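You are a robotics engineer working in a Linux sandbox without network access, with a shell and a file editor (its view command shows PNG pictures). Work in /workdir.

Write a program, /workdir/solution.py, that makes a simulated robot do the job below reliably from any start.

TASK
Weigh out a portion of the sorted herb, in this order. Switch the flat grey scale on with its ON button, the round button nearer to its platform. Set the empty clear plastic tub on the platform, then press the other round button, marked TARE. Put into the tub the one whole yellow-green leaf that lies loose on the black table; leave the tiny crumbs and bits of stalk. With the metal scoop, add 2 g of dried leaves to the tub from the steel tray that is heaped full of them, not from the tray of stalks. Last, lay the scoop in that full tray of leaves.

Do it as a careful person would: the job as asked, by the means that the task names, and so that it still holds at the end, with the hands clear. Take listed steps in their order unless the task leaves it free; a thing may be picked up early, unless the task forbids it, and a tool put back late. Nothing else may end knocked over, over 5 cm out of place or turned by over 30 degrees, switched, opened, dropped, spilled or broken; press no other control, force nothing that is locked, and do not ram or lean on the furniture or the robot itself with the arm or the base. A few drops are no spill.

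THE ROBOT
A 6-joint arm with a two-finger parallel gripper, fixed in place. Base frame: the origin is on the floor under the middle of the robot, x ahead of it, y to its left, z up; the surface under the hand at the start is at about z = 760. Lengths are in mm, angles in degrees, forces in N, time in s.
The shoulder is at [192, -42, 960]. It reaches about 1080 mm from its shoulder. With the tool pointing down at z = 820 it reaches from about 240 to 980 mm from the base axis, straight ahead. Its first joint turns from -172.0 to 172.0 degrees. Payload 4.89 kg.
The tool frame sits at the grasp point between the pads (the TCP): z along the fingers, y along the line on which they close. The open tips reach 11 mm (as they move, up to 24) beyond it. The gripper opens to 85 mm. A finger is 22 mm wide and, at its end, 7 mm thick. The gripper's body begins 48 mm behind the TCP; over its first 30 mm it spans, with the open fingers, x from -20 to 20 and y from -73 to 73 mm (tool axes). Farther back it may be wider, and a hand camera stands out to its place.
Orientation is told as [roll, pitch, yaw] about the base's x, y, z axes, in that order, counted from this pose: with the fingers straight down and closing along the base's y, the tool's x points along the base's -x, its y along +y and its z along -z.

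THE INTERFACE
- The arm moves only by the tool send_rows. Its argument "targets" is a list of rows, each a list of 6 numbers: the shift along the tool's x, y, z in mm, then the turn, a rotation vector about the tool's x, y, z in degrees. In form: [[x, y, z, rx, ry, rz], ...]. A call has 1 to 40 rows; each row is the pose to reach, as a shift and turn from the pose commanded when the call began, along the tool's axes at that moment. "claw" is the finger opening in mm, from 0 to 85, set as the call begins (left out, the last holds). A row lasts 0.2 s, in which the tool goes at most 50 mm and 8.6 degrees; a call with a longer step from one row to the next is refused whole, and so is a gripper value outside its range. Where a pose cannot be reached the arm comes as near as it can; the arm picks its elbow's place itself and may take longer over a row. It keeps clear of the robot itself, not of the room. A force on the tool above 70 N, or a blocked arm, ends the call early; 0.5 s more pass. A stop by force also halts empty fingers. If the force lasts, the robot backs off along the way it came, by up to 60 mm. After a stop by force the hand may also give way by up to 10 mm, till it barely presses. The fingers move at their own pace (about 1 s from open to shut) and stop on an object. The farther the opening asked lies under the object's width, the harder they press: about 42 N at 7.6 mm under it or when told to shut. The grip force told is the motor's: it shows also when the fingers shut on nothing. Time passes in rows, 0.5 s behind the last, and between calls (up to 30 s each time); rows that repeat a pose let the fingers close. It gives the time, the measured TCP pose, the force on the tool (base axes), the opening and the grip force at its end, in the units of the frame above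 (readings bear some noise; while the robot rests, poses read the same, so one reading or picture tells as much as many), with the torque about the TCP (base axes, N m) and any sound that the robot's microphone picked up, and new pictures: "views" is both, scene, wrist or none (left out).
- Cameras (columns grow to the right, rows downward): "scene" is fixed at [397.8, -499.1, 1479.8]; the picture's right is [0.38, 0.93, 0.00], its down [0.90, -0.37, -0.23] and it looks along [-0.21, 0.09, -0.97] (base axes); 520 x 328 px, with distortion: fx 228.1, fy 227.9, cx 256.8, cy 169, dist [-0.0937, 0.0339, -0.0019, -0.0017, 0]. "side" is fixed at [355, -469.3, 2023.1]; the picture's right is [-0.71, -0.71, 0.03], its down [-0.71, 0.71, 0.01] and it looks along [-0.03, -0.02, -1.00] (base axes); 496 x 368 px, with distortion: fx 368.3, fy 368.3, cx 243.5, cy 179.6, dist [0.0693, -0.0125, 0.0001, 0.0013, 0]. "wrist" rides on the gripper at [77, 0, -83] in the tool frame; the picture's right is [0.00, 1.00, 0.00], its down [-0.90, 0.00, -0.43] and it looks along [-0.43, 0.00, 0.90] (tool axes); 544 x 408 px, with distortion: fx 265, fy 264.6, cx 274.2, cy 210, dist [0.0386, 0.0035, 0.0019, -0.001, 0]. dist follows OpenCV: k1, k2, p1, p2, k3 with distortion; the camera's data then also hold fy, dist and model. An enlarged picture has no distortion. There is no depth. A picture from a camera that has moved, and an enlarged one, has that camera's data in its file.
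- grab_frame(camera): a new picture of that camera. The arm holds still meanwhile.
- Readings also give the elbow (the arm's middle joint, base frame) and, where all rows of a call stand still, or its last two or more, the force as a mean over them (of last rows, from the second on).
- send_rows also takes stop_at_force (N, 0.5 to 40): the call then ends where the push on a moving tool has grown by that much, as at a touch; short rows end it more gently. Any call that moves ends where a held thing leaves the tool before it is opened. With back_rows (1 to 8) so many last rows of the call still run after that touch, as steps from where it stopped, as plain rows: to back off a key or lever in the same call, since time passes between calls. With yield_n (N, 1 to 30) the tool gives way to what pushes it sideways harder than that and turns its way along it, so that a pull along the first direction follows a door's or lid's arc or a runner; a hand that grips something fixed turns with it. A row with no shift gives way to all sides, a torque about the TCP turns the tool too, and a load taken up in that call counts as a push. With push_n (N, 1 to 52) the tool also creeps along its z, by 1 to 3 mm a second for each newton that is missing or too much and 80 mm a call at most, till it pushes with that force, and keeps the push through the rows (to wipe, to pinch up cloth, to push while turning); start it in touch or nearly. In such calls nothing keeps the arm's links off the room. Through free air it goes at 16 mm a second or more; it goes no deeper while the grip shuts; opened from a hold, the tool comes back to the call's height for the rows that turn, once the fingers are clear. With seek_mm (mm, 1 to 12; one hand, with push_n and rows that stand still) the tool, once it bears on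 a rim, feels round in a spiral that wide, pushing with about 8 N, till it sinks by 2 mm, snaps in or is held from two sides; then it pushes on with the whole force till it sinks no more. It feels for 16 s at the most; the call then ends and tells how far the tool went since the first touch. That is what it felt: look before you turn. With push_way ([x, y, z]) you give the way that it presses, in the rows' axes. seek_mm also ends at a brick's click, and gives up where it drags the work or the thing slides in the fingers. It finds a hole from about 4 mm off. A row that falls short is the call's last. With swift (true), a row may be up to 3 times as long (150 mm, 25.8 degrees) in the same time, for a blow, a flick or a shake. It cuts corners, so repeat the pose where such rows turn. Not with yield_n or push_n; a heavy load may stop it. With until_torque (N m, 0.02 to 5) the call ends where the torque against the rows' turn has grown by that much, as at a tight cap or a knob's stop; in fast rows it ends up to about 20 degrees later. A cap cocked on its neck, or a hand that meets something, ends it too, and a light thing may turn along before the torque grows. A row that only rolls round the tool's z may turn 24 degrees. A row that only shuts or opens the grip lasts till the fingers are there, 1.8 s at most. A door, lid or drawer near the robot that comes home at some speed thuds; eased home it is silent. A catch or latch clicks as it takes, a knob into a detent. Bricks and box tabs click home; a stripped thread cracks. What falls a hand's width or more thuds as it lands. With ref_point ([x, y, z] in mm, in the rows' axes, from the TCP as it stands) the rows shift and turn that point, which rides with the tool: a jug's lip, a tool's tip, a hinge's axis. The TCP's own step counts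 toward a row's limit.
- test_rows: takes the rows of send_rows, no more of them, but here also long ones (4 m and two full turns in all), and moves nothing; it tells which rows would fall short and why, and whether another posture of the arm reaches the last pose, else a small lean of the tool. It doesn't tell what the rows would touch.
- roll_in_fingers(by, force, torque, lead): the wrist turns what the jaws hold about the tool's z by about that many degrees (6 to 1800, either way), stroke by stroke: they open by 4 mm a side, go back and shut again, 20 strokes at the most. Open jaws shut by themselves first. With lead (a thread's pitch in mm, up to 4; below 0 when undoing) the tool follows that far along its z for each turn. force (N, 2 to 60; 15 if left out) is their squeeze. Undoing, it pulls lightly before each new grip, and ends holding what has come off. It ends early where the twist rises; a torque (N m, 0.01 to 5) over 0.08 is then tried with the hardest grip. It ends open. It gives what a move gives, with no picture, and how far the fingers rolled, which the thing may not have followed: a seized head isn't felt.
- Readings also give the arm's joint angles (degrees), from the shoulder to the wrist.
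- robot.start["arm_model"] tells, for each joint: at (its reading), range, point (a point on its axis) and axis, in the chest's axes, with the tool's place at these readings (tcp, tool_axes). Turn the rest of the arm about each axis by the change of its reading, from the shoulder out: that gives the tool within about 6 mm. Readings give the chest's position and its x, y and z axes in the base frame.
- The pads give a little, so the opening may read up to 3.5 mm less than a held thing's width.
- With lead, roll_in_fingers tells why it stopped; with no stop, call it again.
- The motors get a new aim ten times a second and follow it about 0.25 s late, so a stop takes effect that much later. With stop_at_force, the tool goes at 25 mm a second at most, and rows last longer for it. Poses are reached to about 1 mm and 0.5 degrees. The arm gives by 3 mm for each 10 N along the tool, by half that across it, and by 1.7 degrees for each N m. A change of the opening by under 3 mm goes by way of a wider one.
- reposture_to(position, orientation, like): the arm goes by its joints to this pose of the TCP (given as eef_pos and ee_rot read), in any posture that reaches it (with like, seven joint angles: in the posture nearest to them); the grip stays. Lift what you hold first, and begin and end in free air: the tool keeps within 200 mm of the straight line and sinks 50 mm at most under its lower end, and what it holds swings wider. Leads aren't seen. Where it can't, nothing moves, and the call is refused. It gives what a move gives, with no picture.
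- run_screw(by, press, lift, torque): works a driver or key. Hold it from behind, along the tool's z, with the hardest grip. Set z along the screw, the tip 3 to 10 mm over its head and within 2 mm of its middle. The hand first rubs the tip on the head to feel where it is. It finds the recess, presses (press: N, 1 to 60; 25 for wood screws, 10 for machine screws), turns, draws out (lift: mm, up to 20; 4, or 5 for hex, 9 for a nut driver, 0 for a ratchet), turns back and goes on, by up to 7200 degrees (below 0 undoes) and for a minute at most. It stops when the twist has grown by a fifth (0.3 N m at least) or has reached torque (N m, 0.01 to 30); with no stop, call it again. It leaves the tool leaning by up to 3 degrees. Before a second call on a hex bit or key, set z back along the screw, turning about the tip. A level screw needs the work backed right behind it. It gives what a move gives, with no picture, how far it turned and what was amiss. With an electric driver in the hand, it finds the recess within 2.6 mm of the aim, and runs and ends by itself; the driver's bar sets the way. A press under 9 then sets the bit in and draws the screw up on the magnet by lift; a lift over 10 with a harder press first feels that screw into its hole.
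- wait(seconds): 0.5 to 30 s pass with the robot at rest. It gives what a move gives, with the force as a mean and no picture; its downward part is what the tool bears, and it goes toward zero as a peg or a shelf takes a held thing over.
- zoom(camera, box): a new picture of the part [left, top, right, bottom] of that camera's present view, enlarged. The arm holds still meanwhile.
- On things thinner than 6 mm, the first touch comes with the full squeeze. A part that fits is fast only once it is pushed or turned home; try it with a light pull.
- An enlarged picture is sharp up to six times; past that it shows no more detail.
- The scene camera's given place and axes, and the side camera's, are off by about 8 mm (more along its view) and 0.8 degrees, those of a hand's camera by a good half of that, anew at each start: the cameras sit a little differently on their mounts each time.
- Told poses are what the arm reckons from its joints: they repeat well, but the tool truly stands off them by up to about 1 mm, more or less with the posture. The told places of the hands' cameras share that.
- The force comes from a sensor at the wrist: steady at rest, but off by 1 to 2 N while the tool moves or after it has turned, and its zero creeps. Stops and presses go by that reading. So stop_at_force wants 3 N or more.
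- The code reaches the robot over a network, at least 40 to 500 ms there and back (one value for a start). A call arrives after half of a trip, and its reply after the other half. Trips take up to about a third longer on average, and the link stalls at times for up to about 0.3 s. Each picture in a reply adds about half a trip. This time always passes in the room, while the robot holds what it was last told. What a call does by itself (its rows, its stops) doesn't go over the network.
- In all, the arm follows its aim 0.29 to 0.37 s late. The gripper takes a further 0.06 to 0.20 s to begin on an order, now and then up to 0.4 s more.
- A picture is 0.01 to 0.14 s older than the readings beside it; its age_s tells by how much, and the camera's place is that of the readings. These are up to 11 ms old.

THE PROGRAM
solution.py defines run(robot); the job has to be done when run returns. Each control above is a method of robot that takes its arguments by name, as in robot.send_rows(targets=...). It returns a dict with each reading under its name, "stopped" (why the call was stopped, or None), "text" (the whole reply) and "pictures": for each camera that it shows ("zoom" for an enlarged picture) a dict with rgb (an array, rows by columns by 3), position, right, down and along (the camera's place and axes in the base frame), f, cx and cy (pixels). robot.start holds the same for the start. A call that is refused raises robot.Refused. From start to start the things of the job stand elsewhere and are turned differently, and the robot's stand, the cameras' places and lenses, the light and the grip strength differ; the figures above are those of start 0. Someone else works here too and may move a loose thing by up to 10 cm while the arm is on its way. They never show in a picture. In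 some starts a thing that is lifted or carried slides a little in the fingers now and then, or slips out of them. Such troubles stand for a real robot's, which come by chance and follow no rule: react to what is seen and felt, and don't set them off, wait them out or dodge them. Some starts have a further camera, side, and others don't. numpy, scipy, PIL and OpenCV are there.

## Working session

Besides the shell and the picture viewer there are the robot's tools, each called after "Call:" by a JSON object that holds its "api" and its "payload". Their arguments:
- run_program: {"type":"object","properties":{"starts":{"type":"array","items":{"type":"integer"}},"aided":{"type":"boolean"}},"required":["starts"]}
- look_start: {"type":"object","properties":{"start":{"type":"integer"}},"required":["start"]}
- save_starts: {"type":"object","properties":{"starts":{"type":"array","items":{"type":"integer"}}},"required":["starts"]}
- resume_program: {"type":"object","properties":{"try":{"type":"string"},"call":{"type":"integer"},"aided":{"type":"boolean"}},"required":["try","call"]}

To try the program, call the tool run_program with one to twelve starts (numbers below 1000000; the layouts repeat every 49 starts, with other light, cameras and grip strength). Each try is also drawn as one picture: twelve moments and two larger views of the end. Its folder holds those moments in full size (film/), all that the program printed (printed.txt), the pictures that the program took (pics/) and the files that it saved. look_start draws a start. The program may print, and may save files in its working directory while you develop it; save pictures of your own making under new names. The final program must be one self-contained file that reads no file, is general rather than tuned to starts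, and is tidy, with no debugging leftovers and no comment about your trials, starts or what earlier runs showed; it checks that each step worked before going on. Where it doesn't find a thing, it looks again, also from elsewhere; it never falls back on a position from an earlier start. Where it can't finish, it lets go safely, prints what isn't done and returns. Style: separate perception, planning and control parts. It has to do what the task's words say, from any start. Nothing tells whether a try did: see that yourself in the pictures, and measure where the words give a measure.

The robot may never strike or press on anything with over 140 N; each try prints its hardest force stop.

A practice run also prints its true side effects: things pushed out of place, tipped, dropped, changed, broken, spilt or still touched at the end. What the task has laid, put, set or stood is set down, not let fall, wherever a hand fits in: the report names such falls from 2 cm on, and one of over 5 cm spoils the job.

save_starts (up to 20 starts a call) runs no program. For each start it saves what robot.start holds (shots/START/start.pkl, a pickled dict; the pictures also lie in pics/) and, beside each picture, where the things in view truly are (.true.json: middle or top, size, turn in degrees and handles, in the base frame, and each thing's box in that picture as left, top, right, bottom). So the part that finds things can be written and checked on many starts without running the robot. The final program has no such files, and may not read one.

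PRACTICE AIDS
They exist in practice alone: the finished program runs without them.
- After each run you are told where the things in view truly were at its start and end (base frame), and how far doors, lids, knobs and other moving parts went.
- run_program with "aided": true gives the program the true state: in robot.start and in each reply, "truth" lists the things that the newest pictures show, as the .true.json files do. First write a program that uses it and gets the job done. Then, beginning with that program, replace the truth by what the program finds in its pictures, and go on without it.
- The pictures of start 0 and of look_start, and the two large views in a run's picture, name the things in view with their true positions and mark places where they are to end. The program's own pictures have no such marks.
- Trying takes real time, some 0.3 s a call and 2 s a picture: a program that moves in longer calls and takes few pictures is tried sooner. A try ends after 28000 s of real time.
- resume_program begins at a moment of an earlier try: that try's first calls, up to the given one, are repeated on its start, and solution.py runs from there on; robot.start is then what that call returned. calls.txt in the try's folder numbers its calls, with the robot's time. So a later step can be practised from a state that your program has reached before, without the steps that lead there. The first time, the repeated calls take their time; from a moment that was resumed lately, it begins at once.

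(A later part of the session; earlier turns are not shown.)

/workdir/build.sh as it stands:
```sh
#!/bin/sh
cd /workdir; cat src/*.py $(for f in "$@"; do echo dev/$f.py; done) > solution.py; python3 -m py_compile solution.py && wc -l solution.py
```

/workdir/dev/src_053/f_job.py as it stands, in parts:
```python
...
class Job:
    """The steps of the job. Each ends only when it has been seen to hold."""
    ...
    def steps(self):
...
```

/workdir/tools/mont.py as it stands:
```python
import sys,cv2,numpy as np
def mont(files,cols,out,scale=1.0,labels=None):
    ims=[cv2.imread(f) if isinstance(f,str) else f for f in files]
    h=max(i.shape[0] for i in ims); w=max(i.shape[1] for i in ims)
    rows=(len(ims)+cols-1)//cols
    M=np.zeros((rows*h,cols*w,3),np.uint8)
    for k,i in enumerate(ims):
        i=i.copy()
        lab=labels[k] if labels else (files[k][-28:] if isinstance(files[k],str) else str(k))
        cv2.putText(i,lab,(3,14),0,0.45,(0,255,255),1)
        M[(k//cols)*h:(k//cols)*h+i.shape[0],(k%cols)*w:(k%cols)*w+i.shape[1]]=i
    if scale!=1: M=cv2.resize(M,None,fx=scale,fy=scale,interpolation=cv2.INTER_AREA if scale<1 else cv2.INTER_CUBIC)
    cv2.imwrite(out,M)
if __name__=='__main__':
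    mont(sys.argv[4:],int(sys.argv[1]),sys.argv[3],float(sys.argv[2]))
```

Call:
{"api": "run_program", "payload": {"starts": [36,37,38,39,40,41,42,43,44,45]}}

```text
start 36: the program ran to its end; ended at 436 s after 197 calls; force stops 0; side effects: none; picture: runs/054_start36/film.png
truly, at the start (base frame, mm): scale power button middle [190.0, -564.0, 777.0], slid to -0.0 (shut 0.0, open 2.0); weighing tub middle [54.0, -682.0, 782.0], turned -134.0 degrees; scale platform top [269.0, -623.0, 781.0], turned -135.0 degrees; scale tare button middle [175.0, -549.0, 777.0], slid to -0.0 (shut 0.0, open 2.0); stemmed leaf middle [336.0, -448.0, 763.0], turned 96.0 degrees; tea scoop middle [562.0, -192.0, 777.0], turned -111.0 degrees; herb tray middle [661.0, -599.0, 782.0], turned -135.0 degrees; herb tray top [661.0, -599.0, 763.0], turned -135.0 degrees; kitchen scale middle [247.0, -601.0, 770.0], turned -135.0 degrees; stalk end middle [389.0, -604.0, 761.0], turned 15.0 degrees
truly, at the end (base frame, mm): scale power button middle [190.0, -564.0, 777.0], slid to -0.0 (shut 0.0, open 2.0); weighing tub middle [270.0, -623.0, 803.0], turned -46.0 degrees; scale platform top [269.0, -623.0, 781.0], turned -135.0 degrees; scale tare button middle [175.0, -549.0, 777.0], slid to -0.0 (shut 0.0, open 2.0); stemmed leaf middle [253.0, -640.0, 787.0], turned 95.0 degrees; tea scoop middle [646.0, -589.0, 790.0], turned 163.0 degrees; herb tray middle [661.0, -599.0, 782.0], turned -135.0 degrees; herb tray top [661.0, -599.0, 763.0], turned -135.0 degrees; kitchen scale middle [247.0, -601.0, 770.0], turned -135.0 degrees; stalk end middle [389.0, -604.0, 761.0], turned 15.0 degrees; leaf crumb middle [447.0, -574.0, 761.0], turned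 -85.0 degrees; small screw lid middle [85.0, -919.0, 767.0], turned -135.0 degrees
truly, parts that move: scale power button slides from 0 (shut) to 2 (open) mm: -0 at the start, -0 to 1.4 on the way, -0 at the end; scale tare button slides from 0 (shut) to 2 (open) mm: -0 at the start, -0 to 1.3 on the way, -0 at the end; syrup pump slides from 0 (shut) to 13 (open) mm: -0 at the start, -0 to -0 on the way, -0 at the end
Done: the leaf and 2 g of dried leaves are in the tub, and the scoop lies in the tray.

start 37: the program ran to its end; ended at 312 s after 162 calls; force stops 0; side effects: none; picture: runs/054_start37/film.png
truly, at the start (base frame, mm): scale power button middle [483.0, -265.0, 777.0], slid to -0.0 (shut 0.0, open 2.0); weighing tub middle [396.0, -524.0, 782.0], turned -160.0 degrees; scale platform top [581.0, -250.0, 781.0], turned -90.0 degrees; scale tare button middle [462.0, -265.0, 777.0], slid to -0.0 (shut 0.0, open 2.0); stemmed leaf middle [461.0, 143.0, 763.0], turned -103.0 degrees; tea scoop middle [501.0, -63.0, 777.0], turned 81.0 degrees; herb tray middle [841.0, 44.0, 782.0], turned -90.0 degrees; herb tray top [841.0, 44.0, 763.0], turned -90.0 degrees; kitchen scale middle [550.0, -250.0, 770.0], turned -90.0 degrees
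truly, at the end (base frame, mm): scale power button middle [483.0, -265.0, 777.0], slid to -0.0 (shut 0.0, open 2.0); weighing tub middle [581.0, -251.0, 803.0], turned 180.0 degrees; scale platform top [581.0, -250.0, 781.0], turned -90.0 degrees; scale tare button middle [462.0, -265.0, 777.0], slid to -0.0 (shut 0.0, open 2.0); stemmed leaf middle [580.0, -272.0, 787.0], turned -100.0 degrees; tea scoop middle [819.0, 45.0, 792.0], turned -149.0 degrees; herb tray middle [841.0, 44.0, 782.0], turned -90.0 degrees; herb tray top [841.0, 44.0, 763.0], turned -90.0 degrees; kitchen scale middle [550.0, -250.0, 770.0], turned -90.0 degrees; stalk end middle [652.0, -152.0, 761.0], turned 60.0 degrees; leaf crumb middle [672.0, -90.0, 761.0], turned -40.0 degrees; small screw lid middle [660.0, -590.0, 767.0], turned -90.0 degrees
truly, parts that move: scale power button slides from 0 (shut) to 2 (open) mm: -0 at the start, -0 to 1.3 on the way, -0 at the end; scale tare button slides from 0 (shut) to 2 (open) mm: -0 at the start, -0 to 1.2 on the way, -0 at the end; syrup pump slides from 0 (shut) to 13 (open) mm: -0 at the start, -0 to -0 on the way, -0 at the end
Done: the leaf and 2 g of dried leaves are in the tub, and the scoop lies in the tray.

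start 38: the program ran to its end; ended at 570 s after 321 calls; force stops 0; side effects: none; picture: runs/054_start38/film.png
truly, at the start (base frame, mm): scale power button middle [190.0, -564.0, 777.0], slid to -0.0 (shut 0.0, open 2.0); weighing tub middle [7.0, -675.0, 782.0], turned 171.0 degrees; scale platform top [269.0, -623.0, 781.0], turned -135.0 degrees; scale tare button middle [175.0, -549.0, 777.0], slid to -0.0 (shut 0.0, open 2.0); stemmed leaf middle [485.0, -391.0, 763.0], turned -106.0 degrees; tea scoop middle [395.0, -315.0, 777.0], turned 28.0 degrees; herb tray middle [661.0, -599.0, 782.0], turned -135.0 degrees; herb tray top [661.0, -599.0, 763.0], turned -135.0 degrees; kitchen scale middle [247.0, -601.0, 770.0], turned -135.0 degrees; stalk end middle [389.0, -604.0, 761.0], turned 15.0 degrees
truly, at the end (base frame, mm): scale power button middle [190.0, -564.0, 777.0], slid to -0.0 (shut 0.0, open 2.0); weighing tub middle [269.0, -624.0, 803.0], turned 135.0 degrees; scale platform top [269.0, -623.0, 781.0], turned -135.0 degrees; scale tare button middle [175.0, -549.0, 777.0], slid to -0.0 (shut 0.0, open 2.0); stemmed leaf middle [254.0, -642.0, 787.0], turned -117.0 degrees; tea scoop middle [644.0, -586.0, 790.0], turned 163.0 degrees; herb tray middle [661.0, -599.0, 782.0], turned -135.0 degrees; herb tray top [661.0, -599.0, 763.0], turned -135.0 degrees; kitchen scale middle [247.0, -601.0, 770.0], turned -135.0 degrees; stalk end middle [389.0, -604.0, 761.0], turned 15.0 degrees; leaf crumb middle [447.0, -574.0, 761.0], turned -85.0 degrees; small screw lid middle [85.0, -919.0, 767.0], turned -135.0 degrees
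truly, parts that move: scale power button slides from 0 (shut) to 2 (open) mm: -0 at the start, -0 to 1.2 on the way, -0 at the end; scale tare button slides from 0 (shut) to 2 (open) mm: -0 at the start, -0 to 1.2 on the way, -0 at the end; syrup pump slides from 0 (shut) to 13 (open) mm: -0 at the start, -0 to -0 on the way, -0 at the end
Done: the leaf and 2 g of dried leaves are in the tub, and the scoop lies in the tray.

start 39: the program ran to its end; ended at 467 s after 229 calls; force stops 0; side effects: none; picture: runs/054_start39/film.png
truly, at the start (base frame, mm): weighing tub middle [477.0, -573.0, 782.0], turned -65.0 degrees; scale platform top [581.0, -250.0, 781.0], turned -90.0 degrees; scale tare button middle [462.0, -265.0, 777.0], slid to -0.0 (shut 0.0, open 2.0); stemmed leaf middle [571.0, 20.0, 763.0], turned 60.0 degrees; tea scoop middle [398.0, -37.0, 777.0], turned -127.0 degrees; herb tray middle [841.0, 44.0, 782.0], turned -90.0 degrees; herb tray top [841.0, 44.0, 763.0], turned -90.0 degrees; kitchen scale middle [550.0, -250.0, 770.0], turned -90.0 degrees
truly, at the end (base frame, mm): scale power button middle [484.0, -265.0, 777.0], slid to -0.0 (shut 0.0, open 2.0); weighing tub middle [583.0, -249.0, 803.0], turned 0.0 degrees; scale platform top [581.0, -250.0, 781.0], turned -90.0 degrees; scale tare button middle [462.0, -265.0, 777.0], slid to -0.0 (shut 0.0, open 2.0); stemmed leaf middle [583.0, -275.0, 787.0], turned 54.0 degrees; tea scoop middle [822.0, 44.0, 789.0], turned -152.0 degrees; herb tray middle [841.0, 44.0, 782.0], turned -90.0 degrees; herb tray top [841.0, 44.0, 763.0], turned -90.0 degrees; kitchen scale middle [550.0, -250.0, 770.0], turned -90.0 degrees; stalk end middle [652.0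, -152.0, 761.0], turned 60.0 degrees; leaf crumb middle [672.0, -90.0, 761.0], turned -40.0 degrees; small screw lid middle [660.0, -590.0, 767.0], turned -90.0 degrees; stalk tray middle [866.0, -185.0, 782.0], turned -90.0 degrees
truly, parts that move: scale tare button slides from 0 (shut) to 2 (open) mm: -0 at the start, -0 to 1.3 on the way, -0 at the end; scale power button slides from 0 (shut) to 2 (open) mm: -0 at the start, -0 to 1.3 on the way, -0 at the end; syrup pump slides from 0 (shut) to 13 (open) mm: -0 at the start, -0 to -0 on the way, -0 at the end
Done: the leaf and 2 g of dried leaves are in the tub, and the scoop lies in the tray.

start 40: the program ran to its end; ended at 437 s after 189 calls; force stops 0; side effects: none; picture: runs/054_start40/film.png
truly, at the start (base frame, mm): scale power button middle [533.0, -215.0, 777.0], slid to -0.0 (shut 0.0, open 2.0); weighing tub middle [428.0, -494.0, 782.0], turned 179.0 degrees; scale platform top [631.0, -200.0, 781.0], turned -90.0 degrees; scale tare button middle [512.0, -215.0, 777.0], slid to -0.0 (shut 0.0, open 2.0); stemmed leaf middle [608.0, -70.0, 763.0], turned 126.0 degrees; tea scoop middle [415.0, 183.0, 777.0], turned -82.0 degrees; herb tray middle [891.0, 94.0, 782.0], turned -90.0 degrees; herb tray top [891.0, 94.0, 763.0], turned -90.0 degrees; kitchen scale middle [600.0, -200.0, 770.0], turned -90.0 degrees
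truly, at the end (base frame, mm): scale power button middle [533.0, -215.0, 777.0], slid to -0.0 (shut 0.0, open 2.0); weighing tub middle [632.0, -200.0, 803.0], turned -180.0 degrees; scale platform top [631.0, -200.0, 781.0], turned -90.0 degrees; scale tare button middle [512.0, -215.0, 777.0], slid to -0.0 (shut 0.0, open 2.0); stemmed leaf middle [633.0, -226.0, 787.0], turned 129.0 degrees; tea scoop middle [872.0, 92.0, 790.0], turned -150.0 degrees; herb tray middle [891.0, 94.0, 782.0], turned -90.0 degrees; herb tray top [891.0, 94.0, 763.0], turned -90.0 degrees; kitchen scale middle [600.0, -200.0, 770.0], turned -90.0 degrees; stalk end middle [702.0, -102.0, 761.0], turned 60.0 degrees; leaf crumb middle [722.0, -40.0, 761.0], turned -40.0 degrees; small screw lid middle [710.0, -540.0, 767.0], turned -90.0 degrees
truly, parts that move: scale power button slides from 0 (shut) to 2 (open) mm: -0 at the start, -0 to 1.3 on the way, -0 at the end; scale tare button slides from 0 (shut) to 2 (open) mm: -0 at the start, -0 to 1.2 on the way, -0 at the end; syrup pump slides from 0 (shut) to 13 (open) mm: -0 at the start, -0 to -0 on the way, -0 at the end
Done: the leaf and 2 g of dried leaves are in the tub, and the scoop lies in the tray.

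start 41: the program ran to its end; ended at 360 s after 187 calls; force stops 0; side effects: none; picture: runs/054_start41/film.png
truly, at the start (base frame, mm): scale power button middle [534.0, -315.0, 777.0], slid to -0.0 (shut 0.0, open 2.0); weighing tub middle [499.0, -641.0, 782.0], turned -1.0 degrees; scale platform top [631.0, -300.0, 781.0], turned -90.0 degrees; stemmed leaf middle [495.0, -38.0, 763.0], turned 35.0 degrees; tea scoop middle [596.0, 215.0, 777.0], turned 62.0 degrees; herb tray middle [891.0, -6.0, 782.0], turned -90.0 degrees; herb tray top [891.0, -6.0, 763.0], turned -90.0 degrees; stalk end middle [689.0, -8.0, 761.0], turned -55.0 degrees; stalk end middle [690.0, 164.0, 761.0], turned 10.0 degrees; leaf jar middle [838.0, 241.0, 886.0], turned -78.0 degrees; stalk end middle [702.0, -202.0, 761.0], turned 60.0 degrees; kitchen scale middle [600.0, -300.0, 770.0], turned -90.0 degrees
truly, at the end (base frame, mm): scale power button middle [534.0, -315.0, 777.0], slid to -0.0 (shut 0.0, open 2.0); weighing tub middle [634.0, -302.0, 803.0], turned -1.0 degrees; scale platform top [631.0, -300.0, 781.0], turned -90.0 degrees; scale tare button middle [512.0, -315.0, 777.0], slid to -0.0 (shut 0.0, open 2.0); stemmed leaf middle [644.0, -330.0, 787.0], turned 11.0 degrees; tea scoop middle [874.0, -6.0, 792.0], turned -152.0 degrees; herb tray middle [891.0, -6.0, 782.0], turned -90.0 degrees; herb tray top [891.0, -6.0, 763.0], turned -90.0 degrees; kitchen scale middle [600.0, -300.0, 770.0], turned -90.0 degrees; stalk end middle [702.0, -202.0, 761.0], turned 60.0 degrees; leaf crumb middle [722.0, -140.0, 761.0], turned -40.0 degrees; small screw lid middle [710.0, -640.0, 767.0], turned -90.0 degrees; stalk tray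 middle [916.0, -235.0, 782.0], turned -90.0 degrees
truly, parts that move: scale power button slides from 0 (shut) to 2 (open) mm: -0 at the start, -0 to 1.3 on the way, -0 at the end; scale tare button slides from 0 (shut) to 2 (open) mm: -0 at the start, -0 to 1.3 on the way, -0 at the end; syrup pump slides from 0 (shut) to 13 (open) mm: -0 at the start, -0 to -0 on the way, -0 at the end
Done: the leaf and 2 g of dried leaves are in the tub, and the scoop lies in the tray.

start 42: the program ran to its end; ended at 172 s after 92 calls; force stops 0; side effects: scale was pushed out of place; picture: runs/054_start42/film.png
truly, at the start (base frame, mm): scale power button middle [484.0, -265.0, 777.0], slid to -0.0 (shut 0.0, open 2.0); weighing tub middle [440.0, -584.0, 782.0], turned 109.0 degrees; scale platform top [581.0, -250.0, 781.0], turned -90.0 degrees; scale tare button middle [462.0, -265.0, 777.0], slid to -0.0 (shut 0.0, open 2.0); stemmed leaf middle [572.0, 183.0, 763.0], turned -22.0 degrees; tea scoop middle [401.0, 33.0, 777.0], turned -128.0 degrees; herb tray middle [841.0, 44.0, 782.0], turned -90.0 degrees; herb tray top [841.0, 44.0, 763.0], turned -90.0 degrees; kitchen scale middle [550.0, -250.0, 770.0], turned -90.0 degrees; small screw lid middle [660.0, -590.0, 767.0], turned -90.0 degrees
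truly, at the end (base frame, mm): scale power button middle [500.0, -144.0, 777.0], slid to -0.0 (shut 0.0, open 2.0); weighing tub middle [582.0, -251.0, 798.0], turned 179.0 degrees; scale platform top [598.0, -152.0, 781.0], turned -104.0 degrees; scale tare button middle [479.0, -139.0, 777.0], slid to -0.0 (shut 0.0, open 2.0); stemmed leaf middle [572.0, 183.0, 763.0], turned -22.0 degrees; tea scoop middle [401.0, 33.0, 777.0], turned -128.0 degrees; herb tray middle [841.0, 44.0, 782.0], turned -90.0 degrees; herb tray top [841.0, 44.0, 763.0], turned -90.0 degrees; kitchen scale middle [568.0, -145.0, 770.0], turned -104.0 degrees; leaf jar middle [788.0, 291.0, 886.0], turned -78.0 degrees; stalk tray middle [866.0, -185.0, 782.0], turned -90.0 degrees
truly, parts that move: scale power button slides from 0 (shut) to 2 (open) mm: -0 at the start, -0 to 1.3 on the way, -0 at the end; scale tare button slides from 0 (shut) to 2 (open) mm: -0 at the start, -0 to -0 on the way, -0 at the end; syrup pump slides from 0 (shut) to 13 (open) mm: -0 at the start, -0 to -0 on the way, -0 at the end
Stopped: the tub was not found. Not done: setting the tub on the platform; taring; putting the whole leaf into the tub; adding 2 g of dried leaves; laying the scoop in the tray; checking the portion at the end.

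start 43: the program ran to its end; ended at 439 s after 233 calls; force stops 1, the hardest at 70 N; side effects: whole leaf was dropped, not set down; stemmed leaf was let fall 5 cm into its place; picture: runs/054_start43/film.png
truly, at the start (base frame, mm): weighing tub middle [-15.0, -793.0, 782.0], turned 30.0 degrees; scale platform top [305.0, -658.0, 781.0], turned -135.0 degrees; stemmed leaf middle [363.0, -383.0, 763.0], turned -124.0 degrees; tea scoop middle [491.0, -254.0, 777.0], turned -42.0 degrees; herb tray middle [697.0, -634.0, 782.0], turned -135.0 degrees; herb tray top [697.0, -634.0, 763.0], turned -135.0 degrees; leaf jar middle [834.0, -422.0, 886.0], turned -123.0 degrees
truly, at the end (base frame, mm): scale power button middle [226.0, -600.0, 777.0], slid to -0.0 (shut 0.0, open 2.0); weighing tub middle [308.0, -660.0, 803.0], turned -45.0 degrees; scale platform top [305.0, -658.0, 781.0], turned -135.0 degrees; scale tare button middle [210.0, -584.0, 777.0], slid to -0.0 (shut 0.0, open 2.0); stemmed leaf middle [326.0, -592.0, 787.0], turned -75.0 degrees; tea scoop middle [683.0, -624.0, 792.0], turned 164.0 degrees; herb tray middle [697.0, -634.0, 782.0], turned -135.0 degrees; herb tray top [697.0, -634.0, 763.0], turned -135.0 degrees; kitchen scale middle [283.0, -636.0, 770.0], turned -135.0 degrees; stalk end middle [425.0, -639.0, 761.0], turned 15.0 degrees; leaf crumb middle [482.0, -609.0, 761.0], turned -85.0 degrees; small screw lid middle [120.0, -955.0, 767.0], turned -135.0 degrees; stalk tray middle [552.0, -814.0, 782.0], turned -135.0 degrees
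truly, parts that move: scale power button slides from 0 (shut) to 2 (open) mm: -0 at the start, -0 to 1.3 on the way, -0 at the end; scale tare button slides from 0 (shut) to 2 (open) mm: -0 at the start, -0 to 1.2 on the way, -0 at the end; syrup pump slides from 0 (shut) to 13 (open) mm: -0 at the start, -0 to -0 on the way, -0 at the end
Done: the leaf and 2 g of dried leaves are in the tub, and the scoop lies in the tray.

start 44: the program ran to its end; ended at 405 s after 210 calls; force stops 0; side effects: none; picture: runs/054_start44/film.png
truly, at the start (base frame, mm): weighing tub middle [31.0, -669.0, 782.0], turned 81.0 degrees; scale platform top [305.0, -588.0, 781.0], turned -135.0 degrees; stemmed leaf middle [366.0, -421.0, 763.0], turned 133.0 degrees; tea scoop middle [480.0, -138.0, 777.0], turned 73.0 degrees; herb tray middle [697.0, -563.0, 782.0], turned -135.0 degrees; herb tray top [697.0, -563.0, 763.0], turned -135.0 degrees; leaf jar middle [834.0, -351.0, 886.0], turned -123.0 degrees
truly, at the end (base frame, mm): scale power button middle [226.0, -529.0, 777.0], slid to -0.0 (shut 0.0, open 2.0); weighing tub middle [306.0, -589.0, 803.0], turned 135.0 degrees; scale platform top [305.0, -588.0, 781.0], turned -135.0 degrees; scale tare button middle [210.0, -514.0, 777.0], slid to -0.0 (shut 0.0, open 2.0); stemmed leaf middle [292.0, -605.0, 787.0], turned 133.0 degrees; tea scoop middle [681.0, -551.0, 790.0], turned 164.0 degrees; herb tray middle [697.0, -563.0, 782.0], turned -135.0 degrees; herb tray top [697.0, -563.0, 763.0], turned -135.0 degrees; kitchen scale middle [283.0, -566.0, 770.0], turned -135.0 degrees; stalk end middle [425.0, -569.0, 761.0], turned 15.0 degrees; leaf crumb middle [482.0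, -539.0, 761.0], turned -85.0 degrees; small screw lid middle [120.0, -884.0, 767.0], turned -135.0 degrees; stalk tray middle [552.0, -743.0, 782.0], turned -135.0 degrees
truly, parts that move: scale power button slides from 0 (shut) to 2 (open) mm: -0 at the start, -0 to 1.2 on the way, -0 at the end; scale tare button slides from 0 (shut) to 2 (open) mm: -0 at the start, -0 to 1.2 on the way, -0 at the end; syrup pump slides from 0 (shut) to 13 (open) mm: -0 at the start, -0 to -0 on the way, -0 at the end
Done: the leaf and 2 g of dried leaves are in the tub, and the scoop lies in the tray.

start 45: the program ran to its end; ended at 422 s after 223 calls; force stops 0; side effects: none; picture: runs/054_start45/film.png
truly, at the start (base frame, mm): weighing tub middle [45.0, -793.0, 782.0], turned -107.0 degrees; scale platform top [270.0, -694.0, 781.0], turned -135.0 degrees; stemmed leaf middle [339.0, -384.0, 763.0], turned 131.0 degrees; tea scoop middle [455.0, -397.0, 777.0], turned 61.0 degrees; herb tray middle [661.0, -670.0, 782.0], turned -135.0 degrees; herb tray top [661.0, -670.0, 763.0], turned -135.0 degrees
truly, at the end (base frame, mm): scale power button middle [190.0, -635.0, 777.0], slid to -0.0 (shut 0.0, open 2.0); weighing tub middle [270.0, -694.0, 803.0], turned -44.0 degrees; scale platform top [270.0, -694.0, 781.0], turned -135.0 degrees; scale tare button middle [175.0, -620.0, 777.0], slid to -0.0 (shut 0.0, open 2.0); stemmed leaf middle [257.0, -713.0, 787.0], turned 129.0 degrees; tea scoop middle [642.0, -657.0, 789.0], turned 165.0 degrees; herb tray middle [661.0, -669.0, 782.0], turned -135.0 degrees; herb tray top [661.0, -669.0, 763.0], turned -135.0 degrees; kitchen scale middle [248.0, -672.0, 770.0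], turned -135.0 degrees; stalk end middle [389.0, -675.0, 761.0], turned 15.0 degrees; leaf crumb middle [447.0, -645.0, 761.0], turned -85.0 degrees; small screw lid middle [85.0, -990.0, 767.0], turned -135.0 degrees
truly, parts that move: scale power button slides from 0 (shut) to 2 (open) mm: -0 at the start, -0 to 1.2 on the way, -0 at the end; scale tare button slides from 0 (shut) to 2 (open) mm: -0 at the start, -0 to 1.3 on the way, -0 at the end; syrup pump slides from 0 (shut) to 13 (open) mm: -0 at the start, -0 to -0 on the way, -0 at the end
Done: the leaf and 2 g of dried leaves are in the tub, and the scoop lies in the tray.
```

View /workdir/runs/054_start42/film.png

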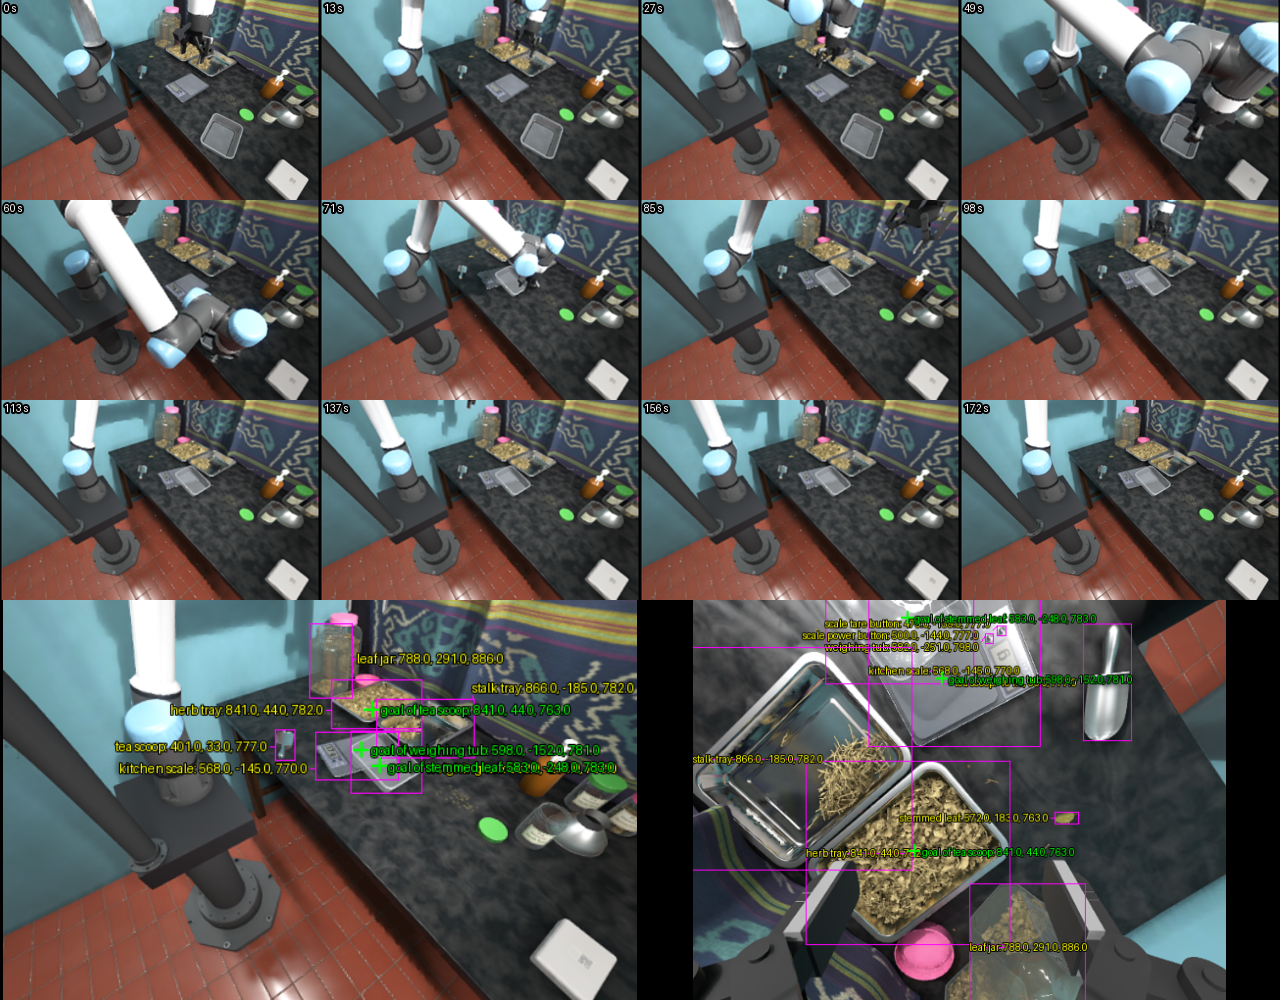

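View /workdir/runs/054_start43/film.png

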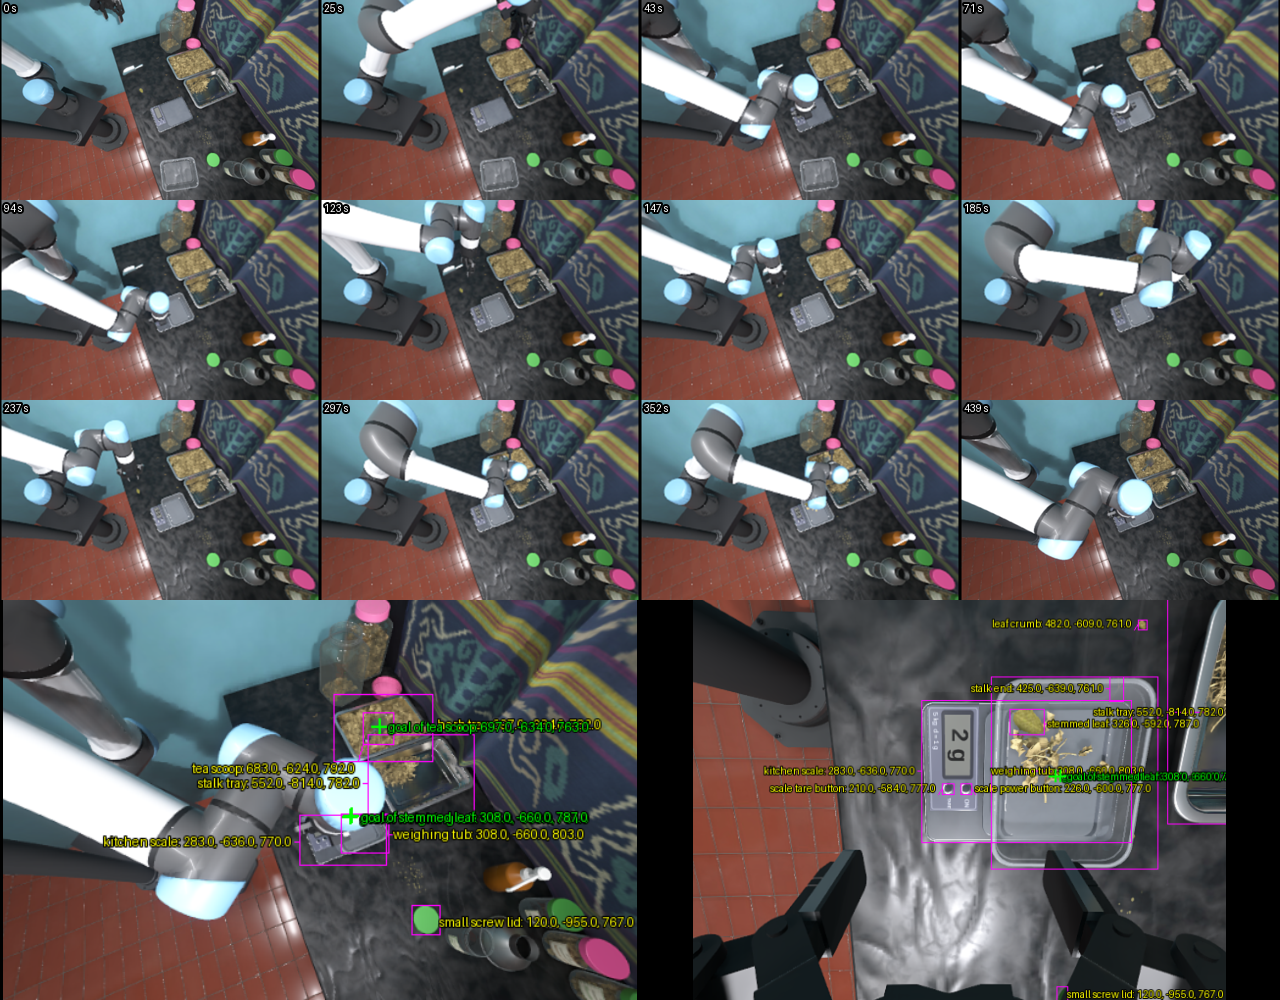

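```bash
cd /workdir; ls runs/054_start42 runs/054_start42/pics | tr '\n' ' '; echo; sed -n 20,50p runs/054_start42/calls.txt | tr '\n' ';'; echo; ls runs/054_start43/pics/*.png | xargs -n1 basename | tr '\n' ' '; echo; sed -n 50,125p runs/054_start43/calls.txt | tr '\n' ';'
```

```text
runs/054_start42: calls.txt film film.png pics printed.txt solution.py  runs/054_start42/pics: 000_scene.json 000_scene.png 000_side.json 000_side.png 000_wrist.json 000_wrist.png 004_wrist.json 004_wrist.png 007_wrist.json 007_wrist.png 009_wrist.json 009_wrist.png 012_wrist.json 012_wrist.png 014_wrist.json 014_wrist.png 017_wrist.json 017_wrist.png 019_wrist.json 019_wrist.png 021_zoom.json 021_zoom.png 023_wrist.json 023_wrist.png 024_wrist.json 024_wrist.png 027_wrist.json 027_wrist.png 029_zoom.json 029_zoom.png 031_wrist.json 031_wrist.png 034_wrist.json 034_wrist.png 038_wrist.json 038_wrist.png 039_wrist.json 039_wrist.png 041_wrist.json 041_wrist.png 052_wrist.json 052_wrist.png 054_wrist.json 054_wrist.png 057_wrist.json 057_wrist.png 059_wrist.json 059_wrist.png 062_wrist.json 062_wrist.png 064_wrist.json 064_wrist.png 067_wrist.json 067_wrist.png 069_wrist.json 069_wrist.png 072_wrist.json 072_wrist.png 075_wrist.json 075_wrist.png 078_wrist.json 078_wrist.png 081_wrist.json 081_wrist.png 083_wrist.json 083_wrist.png 086_wrist.json 086_wrist.png 090_wrist.json 090_wrist.png 093_wrist.json 093_wrist.png 095_wrist.json 095_wrist.png 099_wrist.json 099_wrist.png 101_wrist.json 101_wrist.png 104_wrist.json 104_wrist.png 106_wrist.json 106_wrist.png 109_wrist.json 109_wrist.png 111_wrist.json 111_wrist.png 114_wrist.json 114_wrist.png 
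20 31.4 s send_rows;21 34.5 s send_rows;22 36.5 s send_rows;23 38.4 s wait;24 38.7 s zoom;25 39.2 s test_rows;26 42.6 s send_rows;27 43.6 s test_rows;28 45.6 s send_rows;29 46.3 s test_rows;30 49.3 s send_rows;31 50.9 s send_rows;32 54.8 s send_rows;33 58.0 s send_rows;34 60.4 s send_rows;35 62.0 s send_rows;36 66.0 s send_rows;37 69.5 s send_rows;38 71.2 s send_rows;39 73.2 s send_rows;40 73.5 s test_rows;41 75.4 s send_rows;42 76.1 s test_rows;43 78.5 s send_rows;44 79.3 s test_rows;45 81.6 s send_rows;46 82.4 s test_rows;47 84.9 s send_rows;48 85.8 s test_rows;49 88.4 s send_rows;50 89.3 s test_rows;
000_scene.png 000_side.png 000_wrist.png 004_wrist.png 007_wrist.png 009_wrist.png 012_wrist.png 014_wrist.png 019_wrist.png 022_wrist.png 023_zoom.png 026_wrist.png 027_wrist.png 030_wrist.png 032_zoom.png 037_wrist.png 039_wrist.png 051_wrist.png 053_wrist.png 054_wrist.png 065_wrist.png 068_wrist.png 069_zoom.png 072_wrist.png 073_wrist.png 076_wrist.png 078_zoom.png 083_wrist.png 085_wrist.png 088_wrist.png 091_wrist.png 094_wrist.png 096_wrist.png 100_wrist.png 102_wrist.png 103_wrist.png 113_wrist.png 115_wrist.png 117_zoom.png 119_wrist.png 123_wrist.png 124_wrist.png 125_wrist.png 133_wrist.png 136_wrist.png 137_zoom.png 139_wrist.png 143_wrist.png 144_wrist.png 145_wrist.png 154_wrist.png 157_wrist.png 158_zoom.png 160_wrist.png 164_wrist.png 165_wrist.png 166_wrist.png 176_wrist.png 179_wrist.png 180_zoom.png 182_wrist.png 185_wrist.png 186_wrist.png 188_wrist.png 191_wrist.png 192_wrist.png 194_wrist.png 197_wrist.png 198_wrist.png 200_wrist.png 205_wrist.png 207_zoom.png 208_wrist.png 209_wrist.png 213_wrist.png 214_wrist.png 215_wrist.png 221_wrist.png 222_zoom.png 223_wrist.png 224_wrist.png 225_wrist.png 226_wrist.png 237_wrist.png 238_zoom.png 244_wrist.png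 245_zoom.png 249_wrist.png 250_zoom.png 255_wrist.png 256_zoom.png 262_wrist.png 263_zoom.png 267_wrist.png 268_zoom.png 270_wrist.png 272_wrist.png 273_zoom.png 
50 76.8 s send_rows;51 78.7 s send_rows;52 79.0 s test_rows;53 82.3 s send_rows;54 83.0 s test_rows;55 86.3 s send_rows;56 86.8 s zoom;57 87.3 s test_rows;58 89.3 s send_rows;59 91.2 s send_rows;60 94.3 s send_rows;61 96.2 s send_rows;62 98.2 s wait;63 98.4 s zoom;64 98.9 s test_rows;65 99.2 s test_rows;66 99.5 s test_rows;67 102.8 s send_rows;68 103.7 s test_rows;69 107.1 s send_rows;70 107.9 s test_rows;71 110.6 s send_rows;72 111.2 s test_rows;73 111.5 s test_rows;74 116.5 s send_rows;75 117.0 s test_rows;76 120.4 s send_rows;77 120.9 s test_rows;78 122.8 s send_rows;79 126.0 s test_rows;80 128.9 s send_rows;81 130.0 s send_rows;82 133.7 s send_rows;83 136.6 s send_rows;84 138.6 s send_rows;85 139.7 s send_rows;86 142.3 s send_rows;87 145.6 s send_rows;88 147.3 s send_rows;89 148.8 s send_rows;90 149.1 s test_rows;91 152.9 s send_rows;92 153.6 s test_rows;93 156.9 s send_rows;94 157.4 s zoom;95 157.8 s test_rows;96 161.1 s send_rows;97 164.0 s test_rows;98 165.9 s send_rows;99 167.1 s send_rows;100 170.7 s send_rows;101 173.6 s send_rows;102 175.6 s send_rows;103 176.7 s send_rows;104 178.6 s send_rows;105 180.3 s send_rows;106 182.6 s send_rows;107 182.9 s test_rows;108 185.4 s send_rows;109 186.2 s test_rows;110 189.5 s send_rows;111 189.9 s zoom;112 190.4 s test_rows;113 193.7 s send_rows;114 196.9 s test_rows;115 199.4 s send_rows;116 200.6 s send_rows;117 204.2 s send_rows;118 207.3 s send_rows;119 209.4 s send_rows;120 210.5 s send_rows;121 212.2 s send_rows;122 214.8 s send_rows;123 216.5 s send_rows;124 218.9 s send_rows;125 219.2 s test_rows;
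```

```bash
cd /workdir && ls runs/054_start42/film runs/054_start43/film | tr '\n' ' '; P=runs/054_start42/pics; python3 tools/mont.py 3 0.9 /tmp/a.png $P/027_wrist.png $P/031_wrist.png $P/034_wrist.png $P/038_wrist.png $P/041_wrist.png $P/052_wrist.png $P/054_wrist.png $P/057_wrist.png $P/059_wrist.png; P=runs/054_start43/pics; python3 tools/mont.py 4 0.7 /tmp/b.png $P/096_wrist.png $P/100_wrist.png $P/102_wrist.png $P/103_wrist.png $P/113_wrist.png $P/119_wrist.png $P/124_wrist.png $P/125_wrist.png $P/133_wrist.png $P/139_wrist.png $P/144_wrist.png $P/145_wrist.png $P/154_wrist.png $P/165_wrist.png $P/166_wrist.png $P/176_wrist.png
```

```text
runs/054_start42/film: 00_0s.png 01_13s.png 02_27s.png 03_49s.png 04_60s.png 05_71s.png 06_85s.png 07_98s.png 08_113s.png 09_137s.png 10_156s.png 11_172s.png  runs/054_start43/film: 00_0s.png 01_25s.png 02_43s.png 03_71s.png 04_94s.png 05_123s.png 06_147s.png 07_185s.png 08_237s.png 09_297s.png 10_352s.png 11_439s.png 
```

View /tmp/a.png

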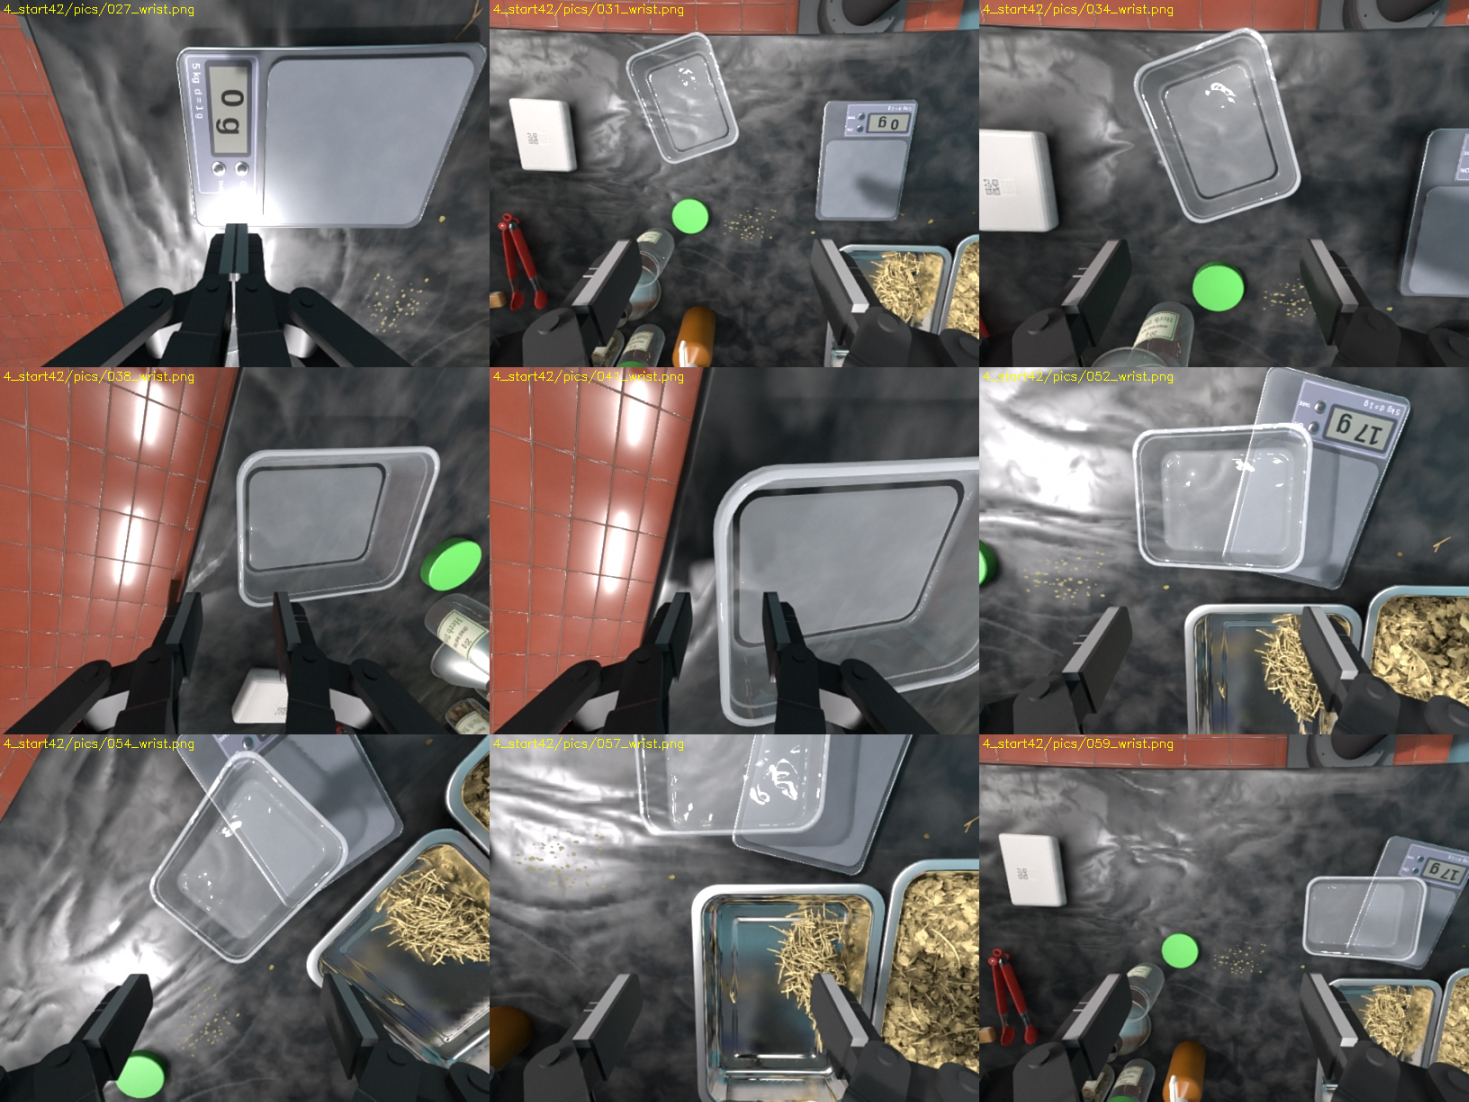

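View /tmp/b.png

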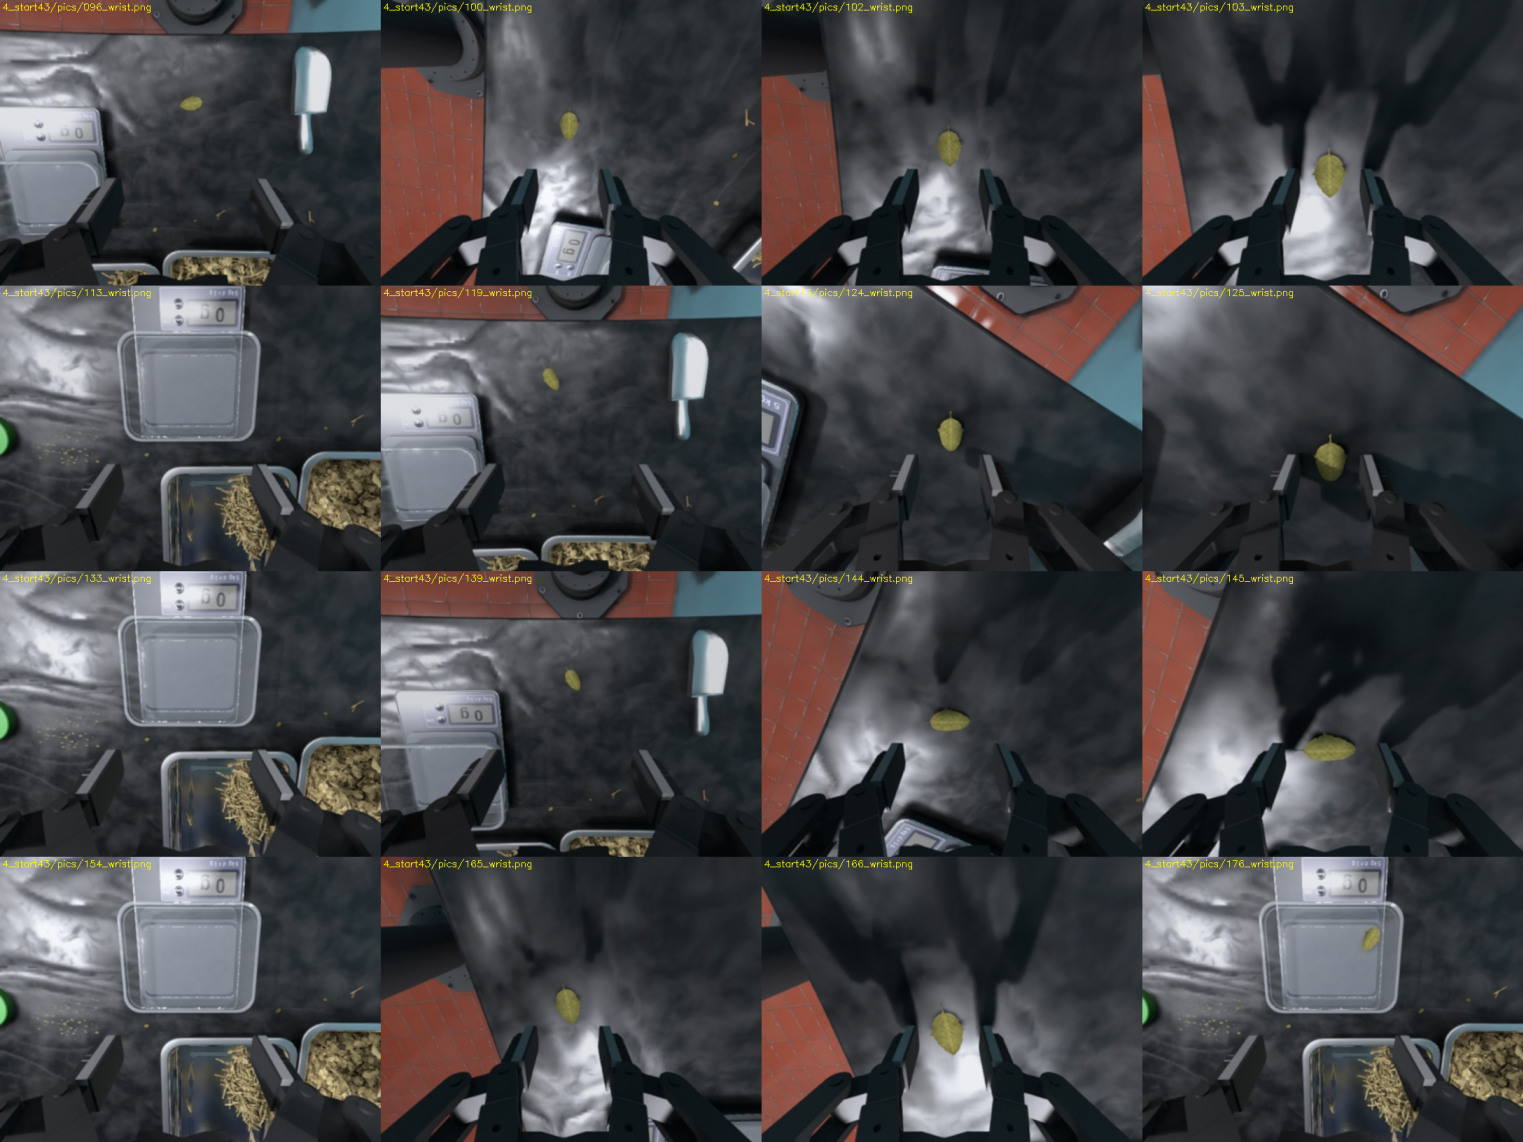

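```bash
cd /workdir && cat dev/r3.py | head -60; cat > dev/x11.py <<'EOF'


def run(robot):
    spy=Spy(robot); job=Job(spy)
    _f=job.arm.follow
    def follow(poses,views=None,**o):
        if job.arm.holding and not views: views='both'
        try: return _f(poses,views=views,**o)
        finally:
            r=job.arm.reply
            if job.arm.holding or 'left' in str(r['stopped']):
                log(f'   {Spy.now:.1f} #{Spy.n} p{Spy.npic} rows',len(poses),r['eef_pos'],'F',r['wrist_force'],'M',r['moment'],'w',r['width'],r['gripper_force'],[(t['name'],t.get('middle')) for t in r.get('truth',[]) if isinstance(t,dict) and t.get('name') in('weighing tub','stemmed leaf','kitchen scale')])
    job.arm.follow=follow
    for name,step in job.steps[:5]:
        try: step()
        except Exception as e:
            print('failed',name,repr(e)); return
EOF
./build.sh aid2 x11; python3 - <<'EOF'
import json,glob
f=sorted(glob.glob('/workdir/shots/*/pics/*.true.json'))[0]; print(open(f).read()[:600])
EOF
```

```text
_run=run; JOB=[]; SUM=[]
_ji=Job.__init__
def _j(s,r): _ji(s,r); JOB.append(s)
Job.__init__=_j
_la=load_area
def load_area(vs,h,g):
    a=_la(vs,h,g); n=len(REC)
    if len(vs)==1: SUM.append(f'-{a:.0f}'); return a
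    for i,v in enumerate(vs): keep(f'load{n}_{i}',v,hold=h,grey=g,load=a,tray=JOB[0].bench.tray)
    SUM.append(round(a)); return a
_ri=Bench.reading_in
def _r(s,v):
    g=_ri(s,v)
    if JOB[0].hold:
        keep(f'hover{len(REC)}',v,hold=JOB[0].hold,tub=s.tub,scale=s.scale,shown=g); SUM.append(f'={g}')
    return g
Bench.reading_in=_r
_ff=find_fallen_scoop
def find_fallen_scoop(vs,near,reach):
    p=_ff(vs,near,reach); n=len(REC)
    for i,v in enumerate(vs): keep(f'fallen{n}_{i}',v,near=near,found=p,grey=JOB[0].bench.grey)
    return p
_ws=Job.watch_scoop
def _w(s):
    _ws(s); r=s.seat; e=Rotation.from_matrix(s.hold.axes).as_euler('xyz',degrees=True); g=s.hold.inverse.position
    t=[x for x in (s.arm.reply.get('truth') or []) if 'scoop' in x.get('name','')]; o=''
    if t:
        inv=(pose_of(s.arm.reply)@WORKING_GRIP.inverse).inverse; c=inv.at(t[0]['centre']); h=inv.at(t[0]['handles'][0]) if t[0].get('handles') else c*0
        o=f"true centre {c.round(0)} handle {h.round(0)} slope {np.degrees(np.arctan2(c[2]-h[2],c[0]-h[0])):.0f} tilt {t[0].get('tilt')}"
    log(f'SEAT {r:.2f} roll {wrap(e[0]-180):.0f} lean {-e[1]:.0f} yaw {e[2]:.0f} x {g[0]:.0f} z {g[2]:.0f} |',o)
    if r>1: SUM.append(f'~{r:.1f}')
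Job.watch_scoop=_w
_tk=Job.take_hold
def _t(s,j,n):
    if n=='scoop': SUM.append('G')
    return _tk(s,j,n)
Job.take_hold=_t
def run(robot):
    try: _run(Spy(robot))
    except Exception:
        import traceback; log(traceback.format_exc()); print('CRASH',traceback.format_exc()[-300:]); return
    b=JOB[0].bench
    try: SUM.append(f'area {len(b.herb_in_tub())-638:.0f}')
    except Exception: pass
    print(*SUM)
2031 solution.py
{"time_s": 0.0, "things": [{"name": "scale power button", "centre": [190.0, -564.0, 777.0], "handles": [[190.0, -564.0, 779.0]], "moves": "slides", "axis": [0.0, 0.0, -1.0], "now": -0.0, "shut_open": [0.0, 2.0]}, {"name": "weighing tub", "centre": [-13.0, -790.0, 782.0], "size": [148.0, 188.0, 44.0], "yaw": -51.0, "tilt": 0, "foot_top_z": [760.0, 804.0], "box": [92, 109, 158, 168]}, {"name": "scale platform", "top": [269.0, -623.0, 781.0], "size": [144.0, 150.0], "yaw": -135.0}, {"name": "scale tare button", "centre": [175.0, -549.0, 777.0], "handles": [[175.0, -549.0, 779.0]], "moves": "slide
```

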